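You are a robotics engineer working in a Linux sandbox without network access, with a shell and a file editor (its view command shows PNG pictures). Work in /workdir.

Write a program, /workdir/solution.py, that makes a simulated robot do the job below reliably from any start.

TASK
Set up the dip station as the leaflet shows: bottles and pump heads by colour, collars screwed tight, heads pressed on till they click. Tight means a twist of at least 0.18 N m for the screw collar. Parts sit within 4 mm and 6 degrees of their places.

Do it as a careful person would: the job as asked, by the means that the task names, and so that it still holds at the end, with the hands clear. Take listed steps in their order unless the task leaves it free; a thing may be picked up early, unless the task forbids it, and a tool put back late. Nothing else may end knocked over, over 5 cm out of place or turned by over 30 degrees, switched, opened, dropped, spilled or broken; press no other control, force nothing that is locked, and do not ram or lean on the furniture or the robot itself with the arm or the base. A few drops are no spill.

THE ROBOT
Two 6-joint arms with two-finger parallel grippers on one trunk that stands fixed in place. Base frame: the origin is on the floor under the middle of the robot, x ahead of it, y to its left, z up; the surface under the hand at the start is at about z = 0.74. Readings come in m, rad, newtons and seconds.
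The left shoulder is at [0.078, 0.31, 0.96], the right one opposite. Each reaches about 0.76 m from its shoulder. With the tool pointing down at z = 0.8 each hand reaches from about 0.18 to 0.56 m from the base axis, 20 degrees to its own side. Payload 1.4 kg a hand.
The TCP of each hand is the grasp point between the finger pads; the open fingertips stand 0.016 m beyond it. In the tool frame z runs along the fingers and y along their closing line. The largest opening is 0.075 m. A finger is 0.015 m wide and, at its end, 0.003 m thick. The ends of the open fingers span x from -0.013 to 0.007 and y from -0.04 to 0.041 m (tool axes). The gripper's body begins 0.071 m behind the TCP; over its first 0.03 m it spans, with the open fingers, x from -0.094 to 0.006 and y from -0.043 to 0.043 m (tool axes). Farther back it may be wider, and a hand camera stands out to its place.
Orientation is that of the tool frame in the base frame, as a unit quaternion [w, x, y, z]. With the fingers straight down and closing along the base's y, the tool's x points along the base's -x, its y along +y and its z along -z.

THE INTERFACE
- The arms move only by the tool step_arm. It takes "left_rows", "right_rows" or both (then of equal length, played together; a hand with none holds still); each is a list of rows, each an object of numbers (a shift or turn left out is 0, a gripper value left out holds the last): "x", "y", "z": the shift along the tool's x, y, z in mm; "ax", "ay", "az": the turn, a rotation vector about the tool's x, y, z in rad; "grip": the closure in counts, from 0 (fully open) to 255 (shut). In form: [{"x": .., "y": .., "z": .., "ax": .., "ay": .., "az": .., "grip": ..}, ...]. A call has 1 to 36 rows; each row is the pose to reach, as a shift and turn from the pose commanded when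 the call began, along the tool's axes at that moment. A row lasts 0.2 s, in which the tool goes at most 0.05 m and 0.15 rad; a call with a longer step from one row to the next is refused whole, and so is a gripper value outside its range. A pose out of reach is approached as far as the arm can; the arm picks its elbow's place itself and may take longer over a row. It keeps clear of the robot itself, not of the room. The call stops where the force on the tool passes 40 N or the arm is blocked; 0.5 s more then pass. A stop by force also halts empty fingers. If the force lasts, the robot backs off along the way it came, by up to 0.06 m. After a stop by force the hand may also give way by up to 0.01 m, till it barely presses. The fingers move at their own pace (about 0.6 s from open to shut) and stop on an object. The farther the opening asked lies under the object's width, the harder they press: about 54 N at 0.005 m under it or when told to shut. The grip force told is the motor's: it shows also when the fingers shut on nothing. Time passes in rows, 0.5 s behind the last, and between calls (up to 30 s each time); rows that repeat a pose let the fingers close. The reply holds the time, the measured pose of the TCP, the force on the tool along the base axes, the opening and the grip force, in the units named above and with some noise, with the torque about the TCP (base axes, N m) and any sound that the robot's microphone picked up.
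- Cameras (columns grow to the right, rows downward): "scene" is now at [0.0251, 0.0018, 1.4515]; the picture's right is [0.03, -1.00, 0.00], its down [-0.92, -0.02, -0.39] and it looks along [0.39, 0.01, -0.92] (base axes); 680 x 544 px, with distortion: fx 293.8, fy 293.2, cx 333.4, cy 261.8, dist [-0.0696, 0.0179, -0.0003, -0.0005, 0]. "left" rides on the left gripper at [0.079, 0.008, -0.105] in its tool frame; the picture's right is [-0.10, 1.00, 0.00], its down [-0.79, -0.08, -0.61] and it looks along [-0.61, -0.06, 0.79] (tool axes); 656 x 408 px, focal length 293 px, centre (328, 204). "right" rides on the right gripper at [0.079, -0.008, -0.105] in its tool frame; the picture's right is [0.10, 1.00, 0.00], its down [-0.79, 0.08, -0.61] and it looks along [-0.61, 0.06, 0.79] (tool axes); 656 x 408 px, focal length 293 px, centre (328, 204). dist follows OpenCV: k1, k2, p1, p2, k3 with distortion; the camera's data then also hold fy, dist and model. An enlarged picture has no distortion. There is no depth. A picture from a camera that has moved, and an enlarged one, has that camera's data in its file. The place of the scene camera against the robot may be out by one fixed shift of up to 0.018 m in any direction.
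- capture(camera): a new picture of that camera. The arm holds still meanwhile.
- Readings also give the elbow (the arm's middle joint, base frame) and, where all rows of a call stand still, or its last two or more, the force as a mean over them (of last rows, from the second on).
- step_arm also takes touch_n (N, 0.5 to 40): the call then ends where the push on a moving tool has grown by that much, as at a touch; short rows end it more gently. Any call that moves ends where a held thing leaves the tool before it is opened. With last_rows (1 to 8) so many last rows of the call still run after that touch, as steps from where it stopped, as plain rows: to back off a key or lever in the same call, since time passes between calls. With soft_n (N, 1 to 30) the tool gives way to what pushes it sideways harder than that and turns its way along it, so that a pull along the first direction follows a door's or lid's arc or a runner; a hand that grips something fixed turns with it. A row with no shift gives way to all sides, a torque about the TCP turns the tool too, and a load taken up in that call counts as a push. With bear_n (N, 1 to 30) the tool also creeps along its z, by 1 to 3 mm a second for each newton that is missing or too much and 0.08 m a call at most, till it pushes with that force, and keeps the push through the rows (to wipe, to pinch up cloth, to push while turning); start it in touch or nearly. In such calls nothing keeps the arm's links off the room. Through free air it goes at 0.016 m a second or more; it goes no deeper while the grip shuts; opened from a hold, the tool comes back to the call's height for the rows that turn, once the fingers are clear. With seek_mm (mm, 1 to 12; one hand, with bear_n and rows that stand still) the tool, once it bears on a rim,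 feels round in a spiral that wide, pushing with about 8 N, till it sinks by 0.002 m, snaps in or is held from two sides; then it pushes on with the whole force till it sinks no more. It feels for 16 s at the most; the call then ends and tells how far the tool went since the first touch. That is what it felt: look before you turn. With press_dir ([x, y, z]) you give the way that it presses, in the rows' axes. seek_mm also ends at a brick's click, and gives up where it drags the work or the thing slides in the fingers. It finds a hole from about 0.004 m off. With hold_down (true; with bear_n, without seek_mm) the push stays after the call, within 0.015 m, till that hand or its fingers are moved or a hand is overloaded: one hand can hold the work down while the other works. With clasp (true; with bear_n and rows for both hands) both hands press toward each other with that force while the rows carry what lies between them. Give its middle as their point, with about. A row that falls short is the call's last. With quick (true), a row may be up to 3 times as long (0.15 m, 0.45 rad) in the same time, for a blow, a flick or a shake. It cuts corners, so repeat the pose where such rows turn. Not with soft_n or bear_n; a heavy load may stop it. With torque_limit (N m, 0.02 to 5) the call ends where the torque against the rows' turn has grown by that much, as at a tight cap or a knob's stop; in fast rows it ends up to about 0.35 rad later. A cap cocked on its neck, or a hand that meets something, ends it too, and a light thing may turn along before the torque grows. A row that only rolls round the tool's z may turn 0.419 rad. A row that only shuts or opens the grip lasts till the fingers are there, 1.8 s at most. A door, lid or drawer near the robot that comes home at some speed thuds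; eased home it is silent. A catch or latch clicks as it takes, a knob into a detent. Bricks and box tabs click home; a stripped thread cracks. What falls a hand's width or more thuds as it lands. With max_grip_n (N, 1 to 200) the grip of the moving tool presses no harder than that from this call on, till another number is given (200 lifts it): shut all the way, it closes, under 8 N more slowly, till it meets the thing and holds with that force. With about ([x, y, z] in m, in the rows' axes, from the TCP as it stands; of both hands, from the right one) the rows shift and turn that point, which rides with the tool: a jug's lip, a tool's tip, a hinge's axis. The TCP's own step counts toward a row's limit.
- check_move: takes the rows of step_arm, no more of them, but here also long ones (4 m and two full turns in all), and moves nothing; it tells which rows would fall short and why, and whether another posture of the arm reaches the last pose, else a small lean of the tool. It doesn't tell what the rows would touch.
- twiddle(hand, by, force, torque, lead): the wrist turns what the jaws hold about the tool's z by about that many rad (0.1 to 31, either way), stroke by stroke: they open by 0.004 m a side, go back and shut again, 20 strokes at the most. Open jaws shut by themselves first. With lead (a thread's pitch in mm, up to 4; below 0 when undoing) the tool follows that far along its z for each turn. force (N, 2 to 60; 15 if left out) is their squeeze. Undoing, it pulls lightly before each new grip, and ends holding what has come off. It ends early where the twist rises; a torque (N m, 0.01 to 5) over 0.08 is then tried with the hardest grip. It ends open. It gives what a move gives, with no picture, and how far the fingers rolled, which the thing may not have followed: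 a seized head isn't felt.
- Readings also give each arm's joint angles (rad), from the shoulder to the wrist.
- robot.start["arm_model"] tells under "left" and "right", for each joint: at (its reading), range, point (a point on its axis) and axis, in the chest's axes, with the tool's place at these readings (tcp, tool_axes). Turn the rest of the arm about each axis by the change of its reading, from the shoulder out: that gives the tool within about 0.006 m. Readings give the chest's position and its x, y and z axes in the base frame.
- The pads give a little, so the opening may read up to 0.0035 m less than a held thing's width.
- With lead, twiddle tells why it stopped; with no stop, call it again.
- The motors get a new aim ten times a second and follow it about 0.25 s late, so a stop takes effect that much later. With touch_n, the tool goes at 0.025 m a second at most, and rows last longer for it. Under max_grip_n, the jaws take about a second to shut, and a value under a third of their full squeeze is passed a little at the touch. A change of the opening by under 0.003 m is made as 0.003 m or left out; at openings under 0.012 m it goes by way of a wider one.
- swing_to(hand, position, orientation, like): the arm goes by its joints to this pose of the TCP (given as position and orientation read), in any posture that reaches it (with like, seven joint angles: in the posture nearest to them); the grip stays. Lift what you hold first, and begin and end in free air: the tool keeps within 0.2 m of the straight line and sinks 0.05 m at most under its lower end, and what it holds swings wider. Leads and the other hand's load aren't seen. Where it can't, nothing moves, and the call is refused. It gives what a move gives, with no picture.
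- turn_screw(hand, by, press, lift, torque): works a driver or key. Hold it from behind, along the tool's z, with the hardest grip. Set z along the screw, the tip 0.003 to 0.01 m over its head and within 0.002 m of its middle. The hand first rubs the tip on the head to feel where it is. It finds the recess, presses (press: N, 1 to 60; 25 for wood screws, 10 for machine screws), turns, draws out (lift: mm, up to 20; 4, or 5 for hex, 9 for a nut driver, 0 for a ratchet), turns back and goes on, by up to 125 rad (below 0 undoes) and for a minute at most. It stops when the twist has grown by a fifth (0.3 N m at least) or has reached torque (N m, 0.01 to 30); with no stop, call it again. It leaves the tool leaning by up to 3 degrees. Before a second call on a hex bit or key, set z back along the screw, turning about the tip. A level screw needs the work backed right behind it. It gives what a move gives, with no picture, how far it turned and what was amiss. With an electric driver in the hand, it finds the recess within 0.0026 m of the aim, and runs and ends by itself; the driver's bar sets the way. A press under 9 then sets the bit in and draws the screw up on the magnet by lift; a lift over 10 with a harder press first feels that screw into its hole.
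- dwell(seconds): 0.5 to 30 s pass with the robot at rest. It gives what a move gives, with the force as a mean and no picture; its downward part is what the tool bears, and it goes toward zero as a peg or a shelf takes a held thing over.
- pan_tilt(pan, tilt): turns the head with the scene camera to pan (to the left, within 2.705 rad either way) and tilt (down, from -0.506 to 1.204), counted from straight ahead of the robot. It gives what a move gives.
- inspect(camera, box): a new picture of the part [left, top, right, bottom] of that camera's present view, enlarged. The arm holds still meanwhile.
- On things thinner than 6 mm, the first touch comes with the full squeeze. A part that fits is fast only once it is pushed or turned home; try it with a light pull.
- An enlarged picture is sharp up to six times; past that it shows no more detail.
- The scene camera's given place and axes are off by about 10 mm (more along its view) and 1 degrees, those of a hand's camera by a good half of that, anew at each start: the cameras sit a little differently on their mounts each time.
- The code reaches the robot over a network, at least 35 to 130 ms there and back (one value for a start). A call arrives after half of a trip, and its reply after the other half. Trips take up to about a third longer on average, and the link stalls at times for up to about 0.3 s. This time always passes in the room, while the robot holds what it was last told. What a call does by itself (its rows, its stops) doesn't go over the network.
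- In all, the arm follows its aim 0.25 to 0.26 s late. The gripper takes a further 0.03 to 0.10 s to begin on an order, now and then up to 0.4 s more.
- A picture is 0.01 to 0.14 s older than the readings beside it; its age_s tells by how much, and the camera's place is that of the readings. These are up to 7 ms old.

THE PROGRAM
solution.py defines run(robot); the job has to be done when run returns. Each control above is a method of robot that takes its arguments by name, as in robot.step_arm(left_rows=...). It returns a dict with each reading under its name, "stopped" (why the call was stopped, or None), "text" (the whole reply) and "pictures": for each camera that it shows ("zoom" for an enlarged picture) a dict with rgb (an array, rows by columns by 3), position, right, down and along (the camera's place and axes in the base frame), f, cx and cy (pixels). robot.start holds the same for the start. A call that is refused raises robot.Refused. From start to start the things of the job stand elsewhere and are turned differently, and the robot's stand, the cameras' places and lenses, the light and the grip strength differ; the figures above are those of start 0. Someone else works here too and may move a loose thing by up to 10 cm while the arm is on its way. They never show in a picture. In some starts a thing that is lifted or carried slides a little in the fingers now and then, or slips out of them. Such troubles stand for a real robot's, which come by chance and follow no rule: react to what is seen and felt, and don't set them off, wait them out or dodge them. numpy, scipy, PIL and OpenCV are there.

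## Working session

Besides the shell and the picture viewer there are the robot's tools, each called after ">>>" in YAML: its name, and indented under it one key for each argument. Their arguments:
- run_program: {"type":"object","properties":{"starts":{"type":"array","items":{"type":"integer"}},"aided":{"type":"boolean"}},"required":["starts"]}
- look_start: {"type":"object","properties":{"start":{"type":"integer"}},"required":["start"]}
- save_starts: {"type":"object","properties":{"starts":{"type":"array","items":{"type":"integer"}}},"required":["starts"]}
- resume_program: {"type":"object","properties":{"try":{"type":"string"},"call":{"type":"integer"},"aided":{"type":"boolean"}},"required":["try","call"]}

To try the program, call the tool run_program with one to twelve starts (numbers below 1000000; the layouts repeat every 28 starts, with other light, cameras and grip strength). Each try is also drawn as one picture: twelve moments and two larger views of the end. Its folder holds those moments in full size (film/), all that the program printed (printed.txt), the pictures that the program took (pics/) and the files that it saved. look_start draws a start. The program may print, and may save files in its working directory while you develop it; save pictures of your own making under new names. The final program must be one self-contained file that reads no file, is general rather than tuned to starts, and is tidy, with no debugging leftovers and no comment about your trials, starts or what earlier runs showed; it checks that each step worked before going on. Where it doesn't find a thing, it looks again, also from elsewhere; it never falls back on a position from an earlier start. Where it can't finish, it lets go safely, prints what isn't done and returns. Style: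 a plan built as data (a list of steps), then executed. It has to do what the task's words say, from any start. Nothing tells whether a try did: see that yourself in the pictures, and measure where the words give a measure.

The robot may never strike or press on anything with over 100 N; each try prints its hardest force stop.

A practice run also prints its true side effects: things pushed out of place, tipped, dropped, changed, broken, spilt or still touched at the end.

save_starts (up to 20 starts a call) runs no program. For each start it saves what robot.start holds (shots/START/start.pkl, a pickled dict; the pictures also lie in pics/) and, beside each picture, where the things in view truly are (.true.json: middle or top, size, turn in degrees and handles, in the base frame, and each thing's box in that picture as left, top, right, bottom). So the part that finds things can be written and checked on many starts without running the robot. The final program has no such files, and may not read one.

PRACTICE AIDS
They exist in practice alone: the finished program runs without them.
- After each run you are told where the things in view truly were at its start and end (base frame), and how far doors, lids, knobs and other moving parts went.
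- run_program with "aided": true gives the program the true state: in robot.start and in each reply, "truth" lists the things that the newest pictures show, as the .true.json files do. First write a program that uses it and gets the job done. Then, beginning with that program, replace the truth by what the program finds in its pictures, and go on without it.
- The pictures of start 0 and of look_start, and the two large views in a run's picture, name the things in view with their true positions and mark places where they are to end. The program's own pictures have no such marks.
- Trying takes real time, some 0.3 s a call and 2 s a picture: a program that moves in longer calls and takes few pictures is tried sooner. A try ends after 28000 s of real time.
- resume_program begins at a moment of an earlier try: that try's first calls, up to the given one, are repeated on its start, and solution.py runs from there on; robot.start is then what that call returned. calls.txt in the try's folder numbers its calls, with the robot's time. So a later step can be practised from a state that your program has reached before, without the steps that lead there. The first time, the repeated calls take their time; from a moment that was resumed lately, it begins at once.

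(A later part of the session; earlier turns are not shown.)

```bash
cd /workdir && cat src/d_vision.py
```

```text
# ---------------------------------------------------------------- pictures

class Picture:
    """A camera picture that rides on a frame whose axes are right, down and along."""

    def __init__(self, data, frame, gripper, tint):
        self.frame, self.gripper, self.tint = frame, gripper, tint
        self.f, self.centre = data['f'], np.array([data['cx'], data['cy']]) - 0.5
        self.raw = np.asarray(data['rgb'])
        self.size = np.array(self.raw.shape[1::-1])
        self.rgb = cv2.GaussianBlur(self.raw.astype(np.float32), (0, 0), 0.8)
        self.slopes = [cv2.Scharr(self.rgb, cv2.CV_32F, *d, scale=1 / 32) for d in ((1, 0), (0, 1))]

    def project(self, points):
        local = apply(inverse(self.frame.world), points)
        return local[..., :2] * self.f / np.maximum(local[..., 2:], 1e-3) + self.centre, local[..., 2]

    def rays(self, pixels):
        local = np.hstack([(pixels - self.centre) / self.f, np.ones((len(pixels), 1))])
        return unit(local) @ self.frame.world[:3, :3].T

    def inside(self, pixels, margin=2):
        return np.all((pixels >= margin) & (pixels <= self.size - 1 - margin), -1)

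    def shows(self, points):
        pixels, depth = self.project(points)
        return np.any(self.inside(pixels, -30) & (depth > 0))

    def covered(self, frames):
        """A mask of the pixels that these frames' solids cover."""
        mask = np.zeros(self.raw.shape[:2], np.uint8)
        for frame in frames:
            for solid in frame.solids:
                pixels, depth = self.project(apply(frame.world, solid.points))
                if np.sum(depth > 0.005) > 2:
                    cv2.fillConvexPoly(mask, cv2.convexHull(pixels[depth > 0.005].round().astype(np.int32)), 1)
        return mask


def sample(image, pixels):
    pixels = np.asarray(pixels, np.float32)
    flat = pixels.reshape(-1, 2)
    rows = -(-len(flat) // 1024)
    padded = np.resize(flat, (rows, 1024, 2))
    values = cv2.remap(image, padded, None, cv2.INTER_LINEAR, borderMode=cv2.BORDER_REPLICATE)
    return values.reshape(rows * 1024, -1)[:len(flat)].reshape(*pixels.shape[:-1], -1)


def shade(rgb):
    """Redness, blueness and brightness, all as logarithms."""
    r, g, b = np.moveaxis(np.log(rgb + 10.), -1, 0)
    return np.stack([r - g, b - g, (r + g + b) / 3], -1)


def likeness(shades, paint):
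    """How well each shade suits its paint, from 0 to 1."""
    off = np.maximum(np.maximum(SHADE_LOW[paint] - shades, shades - SHADE_HIGH[paint]), 0) / SHADE_SLACK[paint]
    return np.exp(-0.5 * np.sum(off ** 2, -1))


def outline(picture, frames, wanted, spacing=4.):
    """Points on the wanted frames' visible edges, with their picture normals and the paint on both sides."""
    eye = picture.frame.position
    frames = frames + picture.gripper
    found = [(np.zeros((0, 3)), np.zeros((0, 2)), np.zeros(0, int), np.zeros(0, int))]
    for i, frame in enumerate(frames):
        pieces = [j for j, solid in enumerate(frame.solids) if not solid.mute]
        if frame not in wanted or not pieces:
            continue
        world = frame.world
        edges = np.vstack([frame.solids[j].edges for j in pieces])
        piece = np.concatenate([np.full(len(frame.solids[j].edges), j) for j in pieces])
        sight = apply(inverse(world), eye) - edges[:, :3]
        left, right = np.sum(edges[:, 6:9] * sight, 1) > 0, np.sum(edges[:, 9:] * sight, 1) > 0
        sharp = np.sum(edges[:, 6:9] * edges[:, 9:], 1) < np.cos(40 * DEG)
        keep = (left != right) | (sharp & left & right)
        a, b, piece = apply(world, edges[keep, :3]), apply(world, edges[keep, 3:6]), piece[keep]
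        (pa, da), (pb, db) = picture.project(a), picture.project(b)
        length = np.where((da > 0.015) & (db > 0.015), np.minimum(norm(pb - pa), 900), 0)
        total = np.cumsum(length)
        marks = np.arange(spacing / 2, total[-1] if len(total) else 0, spacing)
        k = np.searchsorted(total, marks)
        share = np.clip((marks - total[k]) / np.maximum(length[k], 1e-9) + 1, 0, 1)
        tangent = unit(pb - pa)[k]
        found.append((a[k] + (b - a)[k] * share[:, None], tangent[:, ::-1] * [1, -1], np.full(len(k), i), piece[k]))
    points, normals, owner, piece = (np.concatenate(part) for part in zip(*found))
    pixels, _ = picture.project(points)
    keep = picture.inside(pixels, 3)
    points, normals, owner, piece, pixels = points[keep], normals[keep], owner[keep], piece[keep], pixels[keep]
    if not len(points):
        return None
    rays = picture.rays(np.vstack([pixels + side * normals for side in (-0.7, 0.7, -3, 3)]))
    distance, normal, paint, hit_owner, hit_piece = (
        v.reshape(4, len(points), *v.shape[1:]) for v in cast(frames, eye, rays))
    own = (hit_owner[:2] == owner) & (hit_piece[:2] == piece)
    reach = norm(points - eye)
    step = 1.5 * MM + 5 * reach / picture.f
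    unhidden = np.all(own | (distance[:2] > reach - step), 0)
    differs = (paint[0] != paint[1]) | (np.sum(normal[0] * normal[1], 1) < 0.8) | \
        (np.abs(np.minimum(distance[0], 9) - np.minimum(distance[1], 9)) > 3 * step)
    finger = PAINTS.index('finger')
    own_paint = np.where(own[0], paint[0], paint[1])
    clear = np.where(own_paint == finger, paint[0] != paint[1], ~np.any((paint == finger) & (distance < reach - 8 * MM), 0))
    keep = own.any(0) & unhidden & differs & clear
    sides = np.where(paint[:2] == paint[2:], paint[:2], 0).T
    if not keep.any():
        return None
    solid = (100 * owner + piece)[keep]
    return dict(points=points[keep], pixels=pixels[keep], normals=normals[keep], sides=sides[keep], piece=piece[keep],
                owner=np.array(frames)[owner[keep]], plain=(paint[0] == paint[1])[keep], trust=np.bincount(solid)[solid] ** -.5)


def edge_candidates(picture, edge, reach, count=4):
    """For each outline point, the likeliest real edges along its normal: offsets in pixels and weights."""
    offsets = np.arange(-reach - 3, reach + 4.)
    normals = edge['normals'][:, None]
    tangents = normals[..., ::-1] * [1, -1]
    line = edge['pixels'][:, None] + offsets[:, None] * normals
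    lines = np.stack([line + k * tangents for k in (-1.3, 0, 1.3)])
    gx, gy, rgb = (sample(image, lines).mean(0) for image in (*picture.slopes, picture.rgb))
    across = norm(gx * normals[..., :1] + gy * normals[..., 1:])
    along = norm(gx * tangents[..., :1] + gy * tangents[..., 1:])
    before, here, after = across[:, 2:-4], across[:, 3:-3], across[:, 4:-2]
    shades = shade(rgb) - picture.tint
    suits = likeness(shades[:, 1:-5], edge['sides'][:, :1]) * likeness(shades[:, 5:-1], edge['sides'][:, 1:])
    suits = np.maximum(suits, likeness(shades[:, :-6], edge['sides'][:, :1]) * likeness(shades[:, 6:], edge['sides'][:, 1:]))
    floor = (1.2 + 0.02 * rgb[:, 3:-3].mean(-1)) * np.where(edge['plain'], 1, 1.8)[:, None]
    weight = here ** 2 / (here ** 2 + floor ** 2) * (here ** 2 / (here ** 2 + along[:, 3:-3] ** 2 + 1e-6)) ** 6
    weight *= (0.03 + 0.97 * suits) * ((here >= before) & (here > after)) * picture.inside(line[:, 3:-3])
    fine = offsets[3:-3] + 0.5 * (before - after) / np.minimum(before - 2 * here + after, -1e-6)
    best = np.argsort(-weight, 1)[:, :count]
    weight = np.take_along_axis(weight, best, 1)
    return np.where(weight > 0, np.take_along_axis(fine, best, 1), 0), weight


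def edge_jacobian(picture, edge, free):
    """How far each outline point moves along its normal when the free frames are nudged."""
    axes = picture.frame.world[:3, :3]
    local = apply(inverse(picture.frame.world), edge['points'])
    flat = edge['normals'] * picture.f / local[:, 2:]
    pull = np.c_[flat, -np.sum(flat * local[:, :2], 1) / local[:, 2]] @ axes.T
    jacobian = np.zeros((len(pull), 6 * len(free)))
    for k, frame in enumerate(free):
        carried = np.zeros(len(pull))
        for owner in set(edge['owner']):
            carried[edge['owner'] == owner] = frame in owner.chain()
        carried -= frame in picture.frame.chain()
        jacobian[:, 6 * k:6 * k + 6] = carried[:, None] * np.c_[pull, np.cross(edge['points'] - frame.position, pull)]
    return jacobian


def spread(shift, angle):
    """Square root of a pose's covariance, from mm and degrees (one number or one for each axis)."""
    return np.diag(np.r_[np.ones(3) * shift * MM, np.ones(3) * angle * DEG])


class Fit:
    """Moves the free frames, within the root of their covariance, till the wanted edges lie on those in the pictures."""

    STRAY = 0.15

    def __init__(self, pictures, frames, wanted, free, root):
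        self.pictures, self.frames, self.wanted, self.free, self.root = pictures, frames, wanted, free, root
        self.first = [frame.local for frame in free]
        self.turns = [np.eye(3) if f.parent is None else f.parent.world[:3, :3] for f in free]
        self.state = np.zeros(len(root))
        self.random = np.random.default_rng(0)
        if not self.measure(3):
            return
        reach = int(min(3 * np.percentile(norm(self.jacobian), 80), 50))
        for width in [w for w in (reach, reach // 2, reach // 4) if w > 4] + [4, 3]:
            if not self.measure(width):
                break
            step = self.explore(width) if width > 4 else np.zeros_like(self.state)
            self.move(self.settle(step, (2., 1.4, 1., 1., .9, .9)) if width > 3 else self.finish())

    def measure(self, width):
        parts = []
        for picture in self.pictures:
            edge = outline(picture, self.frames, self.wanted)
            if edge:
                parts.append((edge_jacobian(picture, edge, self.free) @ self.root,
                              *edge_candidates(picture, edge, width), edge['owner'], edge['trust']))
        self.owner, self.agreement, self.covariance = [], np.zeros(0), np.eye(len(self.state))
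        if parts:
            self.jacobian, self.offsets, self.weights, self.owner, self.trust = (np.concatenate(part) for part in zip(*parts))
        return bool(parts)

    def explore(self, width):
        """The best of many random steps, drawn ever more narrowly."""
        pick = self.random.permutation(len(self.offsets))[:500]
        jacobian, grid = self.jacobian[pick], np.arange(-width - 6, width + 6.5, 0.5)
        size = len(self.state)
        normal = jacobian.T @ jacobian / len(pick)
        best = np.zeros((1, size))
        for blur, scatter, count in ((max(width / 6, 1.5), width * .7, 2500), (max(width / 10, 1.3), width / 4, 1500),
                                     (1.2, width / 9, 1000)):
            table = np.log(self.STRAY + np.max(self.weights[pick, :, None] * np.exp(
                -0.5 * ((grid - self.offsets[pick, :, None]) / blur) ** 2), 1))
            root = np.linalg.cholesky(np.linalg.inv(np.eye(size) * (width / scatter) ** 2 / 3 + normal / scatter ** 2))
            steps = np.vstack([best, best[self.random.integers(len(best), size=count)] +
                               self.random.normal(size=(count, size)) @ root.T])
            cells = np.clip(((steps @ jacobian.T - grid[0]) * 2 + .5).astype(int), 0, len(grid) - 1)
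            score = table[np.arange(len(pick)), cells].sum(1) * 0.4 - 0.5 * np.sum((steps + self.state) ** 2, 1)
            best = steps[np.argsort(-score)[:12]]
        settled = [self.settle(step, (2., 1.4, 1., 1.)) for step in [*best[:6], np.zeros(size)]]
        return max(settled, key=self.merit)

    def merit(self, step):
        misses = self.offsets - (self.jacobian @ step)[:, None]
        match = np.max(self.weights * np.exp(-0.5 * misses ** 2), 1)
        return 0.4 * np.log(self.STRAY + match).sum() - 0.5 * np.sum((step + self.state) ** 2)

    def solve(self, step, blur, trust=1.):
        """The step that best meets the edges near those of the given step, and its information matrix."""
        near = self.weights * np.exp(-0.5 * ((self.offsets - (self.jacobian @ step)[:, None]) / blur) ** 2)
        share = near * np.reshape(trust, (-1, 1)) / (near.sum(1, keepdims=True) + self.STRAY) / blur ** 2
        normal = (self.jacobian.T * share.sum(1)) @ self.jacobian + np.eye(len(step))
        return np.linalg.solve(normal, self.jacobian.T @ np.sum(share * self.offsets, 1) - self.state), normal

    def settle(self, step, blurs):
        for blur in blurs:
            step, _ = self.solve(step, blur)
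        return step

    def finish(self):
        """The last step, in which the points of one solid count for less: gloss and shadow shift whole edges."""
        step = self.settle(np.zeros_like(self.state), (.9,) * 3)
        self.agreement = np.max((self.weights > 0.15) * (np.abs(self.offsets - (self.jacobian @ step)[:, None]) < 1.4), 1)
        step, normal = self.solve(step, .9, self.trust)
        self.covariance = np.linalg.inv(normal)
        return step

    def move(self, step):
        self.state = self.state + step
        changes = (self.root @ self.state).reshape(-1, 6)
        for frame, first, axes, change in zip(self.free, self.first, self.turns, changes):
            frame.local = nudged(first, np.r_[axes.T @ change[:3], axes.T @ change[3:]])

    def undo(self):
        for frame, first in zip(self.free, self.first):
            frame.local = first

    def support(self, frame=None):
        """The share of the outline (of one frame, or of all) that was found, and how many points that is."""
        found = self.agreement[[frame in (None, owner) for owner in self.owner]]
        return found.sum() / max(len(found), 1), int(found.sum())

    def weakest(self):
        """The share of the outline that was found, counted for the level shift of the last frame that it backs least."""
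        if not len(self.owner):
            return 0.
        pull = np.linalg.solve(self.root.T, self.jacobian.T)[-6:-4] * MM
        found, whole = (pull * self.agreement) @ pull.T, pull @ pull.T
        return np.linalg.eigvals(np.linalg.solve(whole + 1e-3 * np.eye(2), found)).real.min()


def paint_match(picture, frames, thing):
    """How well the colours suit a thing where it should show, how well the table beside it, and how much of it shows."""
    pixels, depth = picture.project(apply(thing.world, thing.skin))
    low, high = pixels[depth > 0.005].min(0, initial=1e4), pixels[depth > 0.005].max(0, initial=-1e4)
    grid = np.random.default_rng(0).random((900, 2)) * (high - low + 16) + low - 8
    eye, rays = picture.frame.position, picture.rays(grid)
    whole = np.sum(cast([thing], eye, rays)[3] == 0)
    _, _, paint, owner, _ = cast([thing] + [f for f in frames + picture.gripper if f is not thing], eye, rays)
    shades = shade(sample(picture.rgb, grid)) - picture.tint
    suits, table = likeness(shades, paint), likeness(shades, PAINTS.index('table'))
    shows, beside = (owner == 0) & picture.inside(grid), (paint == PAINTS.index('table')) & picture.inside(grid)
    if not shows.any():
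        return 0., 0., 0.
    return min(suits[shows].mean(), 2 * (1 - table[shows].mean())), table[beside].sum() / (beside.sum() + 5), shows.sum() / whole


def paint_marks(picture, solids, place):
    """Points on a thing at this place with the paint that shows there, and points just beside it with paint -1."""
    model, eye = Frame('', solids, place), picture.frame.position
    corners = apply(place, np.vstack([solid.points for solid in solids]))
    sight = unit(corners.mean(0) - eye)
    right = unit(np.cross(sight, UP + 0.01))
    across = np.array([right, np.cross(sight, right)])
    flat = (corners - corners.mean(0)) @ across.T
    step = np.sqrt(np.prod(np.ptp(flat, axis=0)) / 160)
    grid = np.stack(np.meshgrid(*(np.arange(low - 2.5 * step, high + 2.5 * step, step)
                                  for low, high in zip(flat.min(0), flat.max(0)))), -1)
    rays = unit(corners.mean(0) + grid.reshape(-1, 2) @ across - eye)
    distance, _, paint, owner, _ = cast([model], eye, rays)
    gap, nearest = distance_transform_edt((owner < 0).reshape(grid.shape[:2]), return_indices=True)
    distance = distance[np.ravel_multi_index(nearest, grid.shape[:2]).ravel()]
    keep = np.where(owner < 0, np.abs(gap.ravel() - 2) < 0.5, paint != PAINTS.index('hole'))
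    return (eye + rays * distance[:, None] - place[:3, 3])[keep], np.where(owner < 0, -1, paint)[keep]


def scan(picture, solids, rests, known, centre, span, count=3):
    """The likeliest poses, by colour, of a thing that lies in one of these rests within a span round a centre."""
    cell, level, border = 4 * MM, 8 * MM, 64
    shades = shade(picture.rgb) - picture.tint
    open_view = 1 - picture.covered(known + picture.gripper)
    table = likeness(shades, PAINTS.index('table'))
    contrast = {paint: likeness(shades, paint) - table for paint in {s.paint for s in solids if s.paint in TELLING}}
    contrast[-1] = -np.max(list(contrast.values()), 0)
    contrast = {paint: (image * open_view).astype(np.float32) for paint, image in contrast.items()}
    sx, sy = (np.asarray(span) / cell).astype(int)
    cells = np.stack(np.meshgrid(np.arange(-sx - border, sx + border + 1), np.arange(-sy - border, sy + border + 1),
                                 [0], indexing='ij'), -1)[:, :, 0] * cell + centre
    layers, scores = {}, []
    for rest in rests:
        marks, paints = paint_marks(picture, solids, shifted(rest, centre))
        score = np.zeros((2 * sx + 1, 2 * sy + 1), np.float32)
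        for mark, paint in zip(marks + rest[:3, 3], paints):
            if paint in contrast:
                key = paint, round(mark[2] / level)
                if key not in layers:
                    pixels, depth = picture.project(cells + UP * key[1] * level)
                    layers[key] = sample(contrast[paint], pixels)[..., 0] * picture.inside(pixels) * (depth > 0)
                i, j = np.clip(np.round(mark[:2] / cell).astype(int) + border, 0, 2 * border)
                weight = 0.3 / np.sum(paints < 0) if paint < 0 else 0.7 / np.sum(paints >= 0)
                score += weight * layers[key][i:i + 2 * sx + 1, j:j + 2 * sy + 1]
        scores.append(score)
    scores, found = np.array(scores), []
    for _ in range(count):
        k, i, j = np.unravel_index(scores.argmax(), scores.shape)
        if scores[k, i, j] < 0.25:
            break
        found.append(shifted(rests[k], cells[i + border, j + border]))
        scores[k, max(i - 5, 0):i + 6, max(j - 5, 0):j + 6] = 0
    return found
```

```bash
cd /workdir && cat src/g_plan.py src/c_models.py
```

```text
# ---------------------------------------------------------------- planning

LEANS = np.arange(-170, 181, 10) * DEG
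BACK_OFF = 45 * MM
BODY = np.array([(x, y, z, 17) for x in (-8, -36, -66, -80) for y in (-28, 0, 28) for z in (-75, -95)] +
                [(-44, 0, -118, 42), (-44, 0, -150, 42), (20, 0, -118, 18), (45, 0, -120, 15), (68, 0, -120, 15)]) * MM
FINGER_SKIN = skin(finger_solids(1, True)[:2], 8 * MM)
PAD_SKIN = np.array([(x * MM, side, z * MM) for side in (-1, 1) for z in range(15, -50, -4)
                     for x in np.linspace(6, -7 + 0.8 * (z - 15), 4 + (15 - z) // 8)])

# Tool places for the left hand, mirrored for the right one: x, y, z over the table, heading and lean in degrees.
PARK = (0.46, 0.37, 0.27, -55, 45)

Place = namedtuple('Place', 'pose lift')
Hop = namedtuple('Hop', 'hand grasp place')


def view_pose(hand, view):
    x, y, z, heading, lean = view
    return pose((x, y * hand.sign, TABLE + z), tool_axes(heading * hand.sign * DEG, lean * DEG))


def watch_pose(hand, point):
    """The parking pose, with the fingers raised so far that a point shows below their tips."""
    sight = point - view_pose(hand, PARK)[:3, 3]
    return view_pose(hand, (*PARK[:4], min(np.arctan2(norm(sight[:2]) + 0.13, -sight[2]) / DEG - 19, 62)))


def swung(p, centre, angle, rise=0.):
    """A pose turned about the upright through a centre."""
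    return upright(centre + UP * rise, angle) @ pose(-centre) @ p


def grasp_of(kind, heading, lean):
    """The tool's pose in the axes of the thing that it holds."""
    return pose(UP * (kind.height if abs(lean) < 105 * DEG else kind.low), tool_axes(heading, lean)) @ pose(-kind.point)


def finger_points(opening):
    return np.vstack([(FINGER_SKIN + [0, opening / 2, 0]) * [1, side, 1] for side in (1, -1)])


def carried_by(poses, points):
    return points @ poses[:, :3, :3].transpose(0, 2, 1) + poses[:, None, :3, 3]


def backed_off(poses, distance=BACK_OFF):
    return poses @ pose(-UP * distance)


def raised(poses, height):
    return pose(UP * height) @ poses


class Planner:
    """Chooses grasps and ways that are in reach and clear of what is known."""

    def __init__(self, scene):
        self.scene = scene
        x, y, z = scene.hands[0].linkage.base / MM
        self.trunk = Frame('trunk', [box((-200, x + 90), (-y - 130, y + 130), (0, z - 55), 'any'),
                                     box((-100, 40), (-50, 50), (0, 1600), 'any')])

    def balls(self, hand, poses, angles):
        """Centres and radii of balls that cover the gripper's body, its camera and the forearm."""
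        joints = hand.linkage.reach(angles + hand.calibration[:6])[1] + hand.calibration[10:13]
        gripper = np.vstack([BODY, np.r_[apply(hand.camera.local, -UP * 9 * MM), 17 * MM]])
        forearm = [joints[:, 1] + share * (joints[:, 2] - joints[:, 1]) for share in (.5, .75, 1)] + [joints[:, 3]]
        centres = np.concatenate([carried_by(poses, gripper[:, :3]), np.stack(forearm, 1)], 1)
        return centres, np.r_[gripper[:, 3], [42 * MM] * 4]

    def clearance(self, hand, poses, opening, thing=None, carried=False, parked=False):
        """For each pose the room to the joints' limits, and the gaps at the fingers and at all else that moves."""
        scene, angles = self.scene, hand.postures(poses)
        room, fingers, body = hand.linkage.room(angles), np.zeros(len(poses)), np.zeros(len(poses))
        reached = room > 0
        if not reached.any():
            return room, fingers, body
        poses, obstacles = poses[reached], [scene.table, self.trunk] + scene.known(thing, hand.held)
        points = carried_by(poses, np.vstack([finger_points(opening)] + ([apply(thing.local, thing.skin)] if carried else [])))
        fingers[reached] = gaps(obstacles, points.reshape(-1, 3)).reshape(len(poses), -1).min(1)
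        centres, radii = self.balls(hand, poses, angles[reached])
        gap = gaps(obstacles, centres.reshape(-1, 3)).reshape(len(poses), -1) - radii
        other = next(h for h in scene.hands if h is not hand)
        other_pose = view_pose(other, PARK) if parked else other.pose
        other_centres, other_radii = self.balls(other, other_pose[None], other.postures([other_pose]))
        apart = norm(centres[:, :, None] - other_centres) - radii[:, None] - other_radii
        body[reached] = np.minimum(gap.min(1), apart.min((1, 2)) - 15 * MM)
        return room, fingers, body

    def grasps(self, thing):
        """A thing's grasps by lean and heading, and how well the gripper keeps clear of its other parts in each (0 to 1)."""
        kind = thing.kind
        grasps = np.array([grasp_of(kind, heading * DEG, lean) for lean in LEANS for heading in kind.headings])
        model = [Frame('', thing.solids)]
        pads = gaps(model, carried_by(grasps, PAD_SKIN * [1, 0, 1] + PAD_SKIN * [0, kind.width / 2 + 6 * MM, 0]).reshape(-1, 3))
        body = gaps(model, carried_by(grasps, BODY[:, :3]).reshape(-1, 3)).reshape(len(grasps), -1) - BODY[:, 3]
        return grasps, np.clip(np.minimum(pads.reshape(len(grasps), -1).min(1) / (2.6 * MM), body.min(1) / (4 * MM)), 0, 1)

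    def ease(self, hand, thing, place, grasps, ease):
        """How easy each of these grasps is for the thing at a place, at most as given; 0 where it can't be had."""
        poses = place.pose @ grasps
        ease = ease * (np.abs(poses[:, 2, 1]) < 0.3) * (poses[:, 2, 2] < -0.1)
        for stage, extra in ((poses, 10), (raised(poses, place.lift), 0), (backed_off(poses), 14), (backed_off(poses, 20 * MM), 14)):
            live = ease > 0
            if live.any():
                room, fingers, body = self.clearance(hand, stage[live], thing.kind.width + extra * MM, thing, parked=True)
                ease[live] = np.min([ease[live], (room - 0.04) / 0.3, (body - 2 * MM) / (12 * MM), fingers / (1.2 * MM)], 0)
        angles = hand.postures(poses)
        return np.maximum(ease, 0) * (1 - 0.15 * np.abs(angles[:, 4]) - 0.05 * np.abs(angles[:, 5]) - 0.05 * np.abs(angles[:, 3] - 0.5))

    def hop(self, thing, goal, relays):
        """The first grasp and place on the easiest way to a goal, by way of relay places where one grasp won't do."""
        kind, hands = thing.kind, self.scene.hands
        places, eases, (grasps, free) = [], [], self.grasps(thing)
        for more in ([Place(thing.world, self.way_out(thing)), goal], *relays):
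            places += more
            for place in more:
                forward = ((place.pose @ grasps)[:, 2, 0] < 0.1) | (tilt_of(place.pose) > 30 * DEG)
                eases.append([self.ease(hand, thing, place, grasps, free * forward) for hand in hands])
            table = np.array(eases).reshape(len(places), len(hands), len(LEANS), 360 // kind.period, -1)
            best = table.max(3).reshape(len(places), -1)
            cost = 1 + 0.6 / np.maximum([np.minimum(row, best).max(1) for row in best], 1e-9)
            to_goal = np.where(np.arange(len(places)) == 1, 0, np.inf)
            for _ in range(3):
                to_goal = np.minimum(to_goal, (cost + to_goal).min(1))
            first = 1 + np.argmin((cost[0] + to_goal)[1:])
            total = cost[0, first] + to_goal[first]
            if total < (3.4 if len(places) == 2 else 6.5):
                break
        if total > 1e3:
            raise Trouble(f'no grasp takes the {thing.name} to its place')
        side, lean, heading = np.unravel_index(np.minimum(best[0], best[first]).argmax(), table[0, :, :, 0].shape)
        here, there = (kind.headings[table[k, side, lean, :, heading].argmax() * table.shape[4] + heading] for k in (0, first))
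        place = Place(places[first].pose @ upright((0, 0, 0), (there - here) * DEG), places[first].lift)
        return Hop(hands[side], grasp_of(kind, here * DEG, LEANS[lean]), place), first == 1

    def release(self, hand, tilt):
        """The handiest free place on the table for what a hand holds, as near to this tilt as the gripper's room allows."""
        thing = hand.held
        points = np.vstack([apply(thing.local, thing.skin), finger_points(thing.kind.width + 14 * MM) + UP * 2 * MM])
        spots = [(x, y, TABLE) for x in (0.34, 0.42, 0.5) for y in np.arange(-0.42, 0.43, 0.06)] + [(*hand.pose[:2, 3], TABLE)]
        leans = [pose(axes=tool_axes(0, lean * DEG)) for lean in range(-40, 71, 2)]
        for leaning in sorted(leans, key=lambda leaning: abs(tilt_of(leaning @ thing.local) - tilt)):
            leaning = raised(leaning, -apply(leaning, points)[:, 2].min())
            if (apply(leaning, np.r_[BODY[:, :3], [hand.camera.local[:3, 3]]])[:, 2] - np.r_[BODY[:, 3], 20 * MM]).min() < 6 * MM:
                continue
            poses = np.array([upright(spot, heading * DEG) @ leaning for spot in spots for heading in range(-90, 91, 30)])
            free = gaps(self.scene.known(thing), carried_by(poses, points[::3]).reshape(-1, 3)).reshape(len(poses), -1).min(1)
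            ease = self.ease(hand, thing, Place(np.eye(4), 20 * MM), poses, np.clip(free / 0.04 - 0.3, 0, 1))
            if ease.max() > 0.15:
                best = np.argmax((ease > 0) * (2 + ease - 2 * norm(poses[:, :3, 3] - hand.pose[:3, 3])))
                return Place(poses[best] @ thing.local, 20 * MM)
        raise Trouble(f'there is no place to put the {thing.name} down')

    def arc(self, thing):
        """The hand, lean and two headings between which a round thing can be turned farthest where it sits."""
        headings, arcs = np.arange(-90, 91, 5) * DEG, []
        for hand in self.scene.hands:
            for lean in np.array([50, 60, 70]) * DEG:
                poses = pose(thing.position) @ np.array([grasp_of(thing.kind, heading, lean) for heading in headings])
                room, fingers, body = self.clearance(hand, poses, thing.kind.width + 10 * MM, thing, parked=True)
                ends = np.flatnonzero(np.diff(np.r_[0, (room > 0.1) & (fingers > 1.5 * MM) & (body > 12 * MM), 0]))
                arcs += [(min(b - a, 19) - 3 * lean, hand, lean, headings[b - 1], headings[a]) for a, b in ends.reshape(-1, 2)]
        if not arcs:
            raise Trouble(f'there is no room to turn the {thing.name}')
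        return max(arcs, key=lambda arc: arc[0])[1:]

    def way_out(self, thing):
        """How far a thing has to be lifted to be clear of what it sits in."""
        lifts, points = np.arange(5, 130, 5) * MM, thing.points
        gap = gaps(self.scene.known(thing), (points + UP * lifts[:, None, None]).reshape(-1, 3)).reshape(len(lifts), -1).min(1)
        return lifts[gap < 1.5 * MM].max(initial=15 * MM) + 15 * MM

    def route(self, hand, goal, step):
        """The shortest clear way of a few: straight, or over what lies between."""
        start, routes = hand.pose, [[goal]]
        for rise in np.arange(0, 0.22, 0.03):
            top = max(start[2, 3], goal[2, 3]) + rise
            for inward in (0, 0.06, 0.13):
                ends = [shifted(p, UP * (top - p[2, 3]) + inward * unit((hand.linkage.base - p[:3, 3]) * [1, 1, 0]))
                        for p in (start, goal)]
                lifted, over = (raised(p, min(top - p[2, 3], 0.06)) for p in (start, goal))
                routes += [[ends[0], goal], [ends[1], goal], [*ends, goal], [lifted, *ends, over, goal]]
        routes.sort(key=lambda route: norm(np.diff([p[:3, 3] for p in [start] + route], axis=0)).sum())
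        best = -np.inf, None
        for route in routes:
            for long_way in (False, True):
                legs = list(zip([start] + route, route))
                path = np.concatenate([between(a, b, 12 * MM, long_way and norm(difference(a, b)[3:]) > 1) for a, b in legs])
                angles = hand.postures(path)
                if hand.linkage.room(angles)[len(path) // 8:].min() <= 0.02 or \
                        np.abs(np.diff([hand.angles, *angles], axis=0)).max() > 0.5:
                    continue
                _, fingers, body = self.clearance(hand, path, hand.opening, hand.held, hand.held is not None)
                gap = np.minimum(fingers, body)
                from_ends = [gap[k] - 4 * MM + 0.2 * norm(path[:, :3, 3] - path[k, :3, 3]) for k in (0, -1)]
                spare = np.min(gap - np.minimum(16 * MM, np.min(from_ends, 0)))
                if spare > best[0]:
                    best = spare, np.concatenate([between(a, b, step, long_way and norm(difference(a, b)[3:]) > 1)
                                                  for a, b in legs]), gap.min()
                if spare >= 0:
                    return best[1]
                break
        if best[1] is None or best[0] < -10 * MM:
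            raise Trouble(f'no clear way for the {hand.side} hand')
        return best[1]


# ---------------------------------------------------------------- the things of the job (mm, origin at the foot)

COLOURS = ('red', 'yellow', 'green')
POCKET_Y = (85, 0, -85)
RACK_Y = (60, 0, -60)
PLATE_TOP, POCKET_TOP, RECESS_X, RECESS_TOP = 6, 46.3, -67.7, 14
NECK_TOP, FLANGE, BARREL_TOP, STEM_TOP, RACK_TOP = 122, 110, 132, 152, 120
THREAD_START, THREAD_END, SOCKET = 116, 110, 10
LEAD = 3 * MM / (2 * np.pi)
TWIST, FIRM_TWIST = 0.58, 0.36


def station_solids(labels):
    solids = [box((-104.8, 35.3), (-134.9, 134.9), (0, PLATE_TOP), 'black'),
              box((-47.3, -22.6), (-157, 157), (0, 3), 'black'),
              *walls((RECESS_X - 29.5, RECESS_X + 29.5), (-114.4, 114.4), (PLATE_TOP, RECESS_TOP), 4, 'black')]
    for y, colour in zip(POCKET_Y, labels):
        solids += walls((-30.5, 30.5), (y - 30.5, y + 30.5), (PLATE_TOP, POCKET_TOP), 6, 'black')
        solids.append(box((-30.7, -29.5), (y - 26.2, y + 26.2), (26, 44.4), colour))
    return solids


def bottle_solids(colour):
    return [rounded_box((-24, 24), (-24, 24), (0, 102), 5.4, colour, bevels=(1, 5)),
            lathe([(13.3, 102), (13.3, NECK_TOP)], colour), lathe([(9.2, 121), (9.2, 122.05)], 'hole'),
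            box((-24.2, 24.2), (-18.1, 18.1), (49.6, 90.4), 'white'), box((-18.1, 18.1), (-24.2, 24.2), (49.6, 90.4), 'white')]


def head_solids(colour):
    """The spout points along -x."""
    cap = [(14, 20.5), (14.7, 20.8), (15, 21.5), (15, 23), (14.7, 23.7), (14, 24)]
    return [lathe([(12.9, 0), (12.9, 21)], colour), lathe(cap, colour),
            rounded_box((-47.8, 0), (-3.5, 3.5), (14, 20.8), 1.3, colour, bevels=(1.2, 1.2)),
            rounded_box((-47.8, -41), (-3.4, 3.4), (8.7, 14.3), 1.3, colour, bevels=(1.2, 1.2))]


RACK = [box((-35, 35), (-100, 100), (0, 3.9), 'wood'), box((-21.7, 21.7), (-99.8, 99.8), (111.8, 119.6), 'wood'),
        *(box((-21.7, 21.7), (side * 90.2, side * 99.8), (3.9, 119.6), 'wood') for side in (-1, 1))]
PUMP = [lathe([(3, 0), (3, 69.3)], 'white', 12), lathe([(3, 69.3), (7.9, 79.5), (7.9, FLANGE)], 'white'),
        lathe([(13, FLANGE), (13, 111.8)], 'white'), lathe([(6.9, 111.8), (6.9, BARREL_TOP - 1), (6, BARREL_TOP)], 'white'),
        lathe([(4.45, BARREL_TOP), (4.45, STEM_TOP - 1), (3.6, STEM_TOP)], 'white', 16)]
COLLAR = [lathe([(18.9, 0), (18.9, 18)], 'white'), lathe([(7.5, 17), (7.5, 18.05)], 'hole')]
PAN = [rounded_box((-25, 25), (-110, 110), (0, 24), 6, 'steel', bevels=(5, 0))]
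PALM = [box((-94, 2), (-43, 43), (-101, -70), 'finger', mute=True)]

# period: the turn after which a thing looks the same. It is pinched across a width, at one height from its top side and at
# another from below, from some headings, with its axis through a point of the tool. Fallen, it has one of the sides down.
Kind = namedtuple('Kind', 'period width height low headings point sides')
TIP, ALL_ROUND = np.array([-3, 0, 9]) * MM, np.arange(0, 360, 15)
KINDS = {'station': Kind(360, 0, 0, 0, (), TIP, ()), 'rack': Kind(180, 0, 0, 0, (), TIP, ()),
         'pan': Kind(180, 50 * MM, 21 * MM, 21 * MM, (90, 270), TIP, ()),
         'bottle': Kind(90, 48 * MM, 78 * MM, 60 * MM, (0, 90, 180, 270), np.array([-4, 0, 1]) * MM, [(1, 0, 0)]),
         'pump': Kind(15, 13.8 * MM, 125.5 * MM, 125.5 * MM, ALL_ROUND, TIP, [(1, 0, -.09)]),
         'collar': Kind(15, 37.6 * MM, 12.5 * MM, 5.5 * MM, ALL_ROUND, TIP, [(1, 0, 0), (0, 0, 1)]),
         'head': Kind(360, 28 * MM, 15 * MM, 9 * MM, ALL_ROUND, TIP, [(-.22, .97, -.095), (-.22, -.97, -.095), (0, 0, 1)])}


def finger_solids(side, with_bar):
    """One finger in tool axes, its pad at y = 0; side is the sign of y in which it opens."""
    knee = [(6.5, .5, -12.7), (6.5, 6.9, -12.7), (-29.2, .5, -12.7), (-29.2, 4.5, -12.7)]
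    tip = [(5.9, .5, 14), (5.9, 2.8, 14), (-5.9, .5, 16), (-5.9, 1.8, 16), (3, .5, 16), (3, 1.8, 16),
           (-11.9, .5, 9.8), (-11.9, 2.5, 9.8)]
    root = [(6.5, 3.5, -51.2), (6.5, 22.8, -51.2), (-58.8, 2.3, -51.2), (-58.8, 12.5, -51.2),
            (6.5, 3.5, -60), (6.5, 23, -60), (-65.6, 2.3, -60), (-65.6, 14.5, -60)]
    return [*(Solid(np.array(points) * [1, side, 1], 'finger') for points in (tip + knee, knee + root)),
            box((-70, 7.5), (-36 * side * with_bar, 24 * side), (-76 if with_bar else -63, -58), 'finger', mute=True)]


# Each paint's range of redness, blueness and brightness against the grey fingers, and how sharply that range ends.
SHADES = {'table': ((-.24, .1, 3.9), (-.12, .24, 5.5), (.04, .04, .2)),
          'black': ((-.09, -.05, 2.3), (.03, .1, 4.5), (.04, .04, .2)),
          'finger': ((-.07, -.05, 2.5), (.04, .08, 4.6), (.04, .04, .2)),
          'red': ((.6, -.45, 3), (2, .3, 5.2), (.2, .2, .2)),
          'yellow': ((.12, -2.8, 3), (.5, -.65, 5.3), (.08, .2, .2)),
          'green': ((-1.4, -1, 3), (-.4, -.2, 5.1), (.12, .1, .2)),
          'white': ((-.06, -.13, 4.3), (.07, .05, 5.8), (.04, .04, .2)),
          'steel': ((-.2, -.2, 3.5), (.08, .2, 5.8), (.04, .04, .2)),
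          'wood': ((.13, -.55, 3.6), (.35, -.22, 5.2), (.06, .08, .2))}
SHADE_LOW, SHADE_HIGH, SHADE_SLACK = (
    np.array([SHADES.get(paint, ((-9,) * 3, (9,) * 3, (1,) * 3))[k] for paint in PAINTS], float) for k in range(3))
FINGER_BRIGHTNESS = 4.25
```

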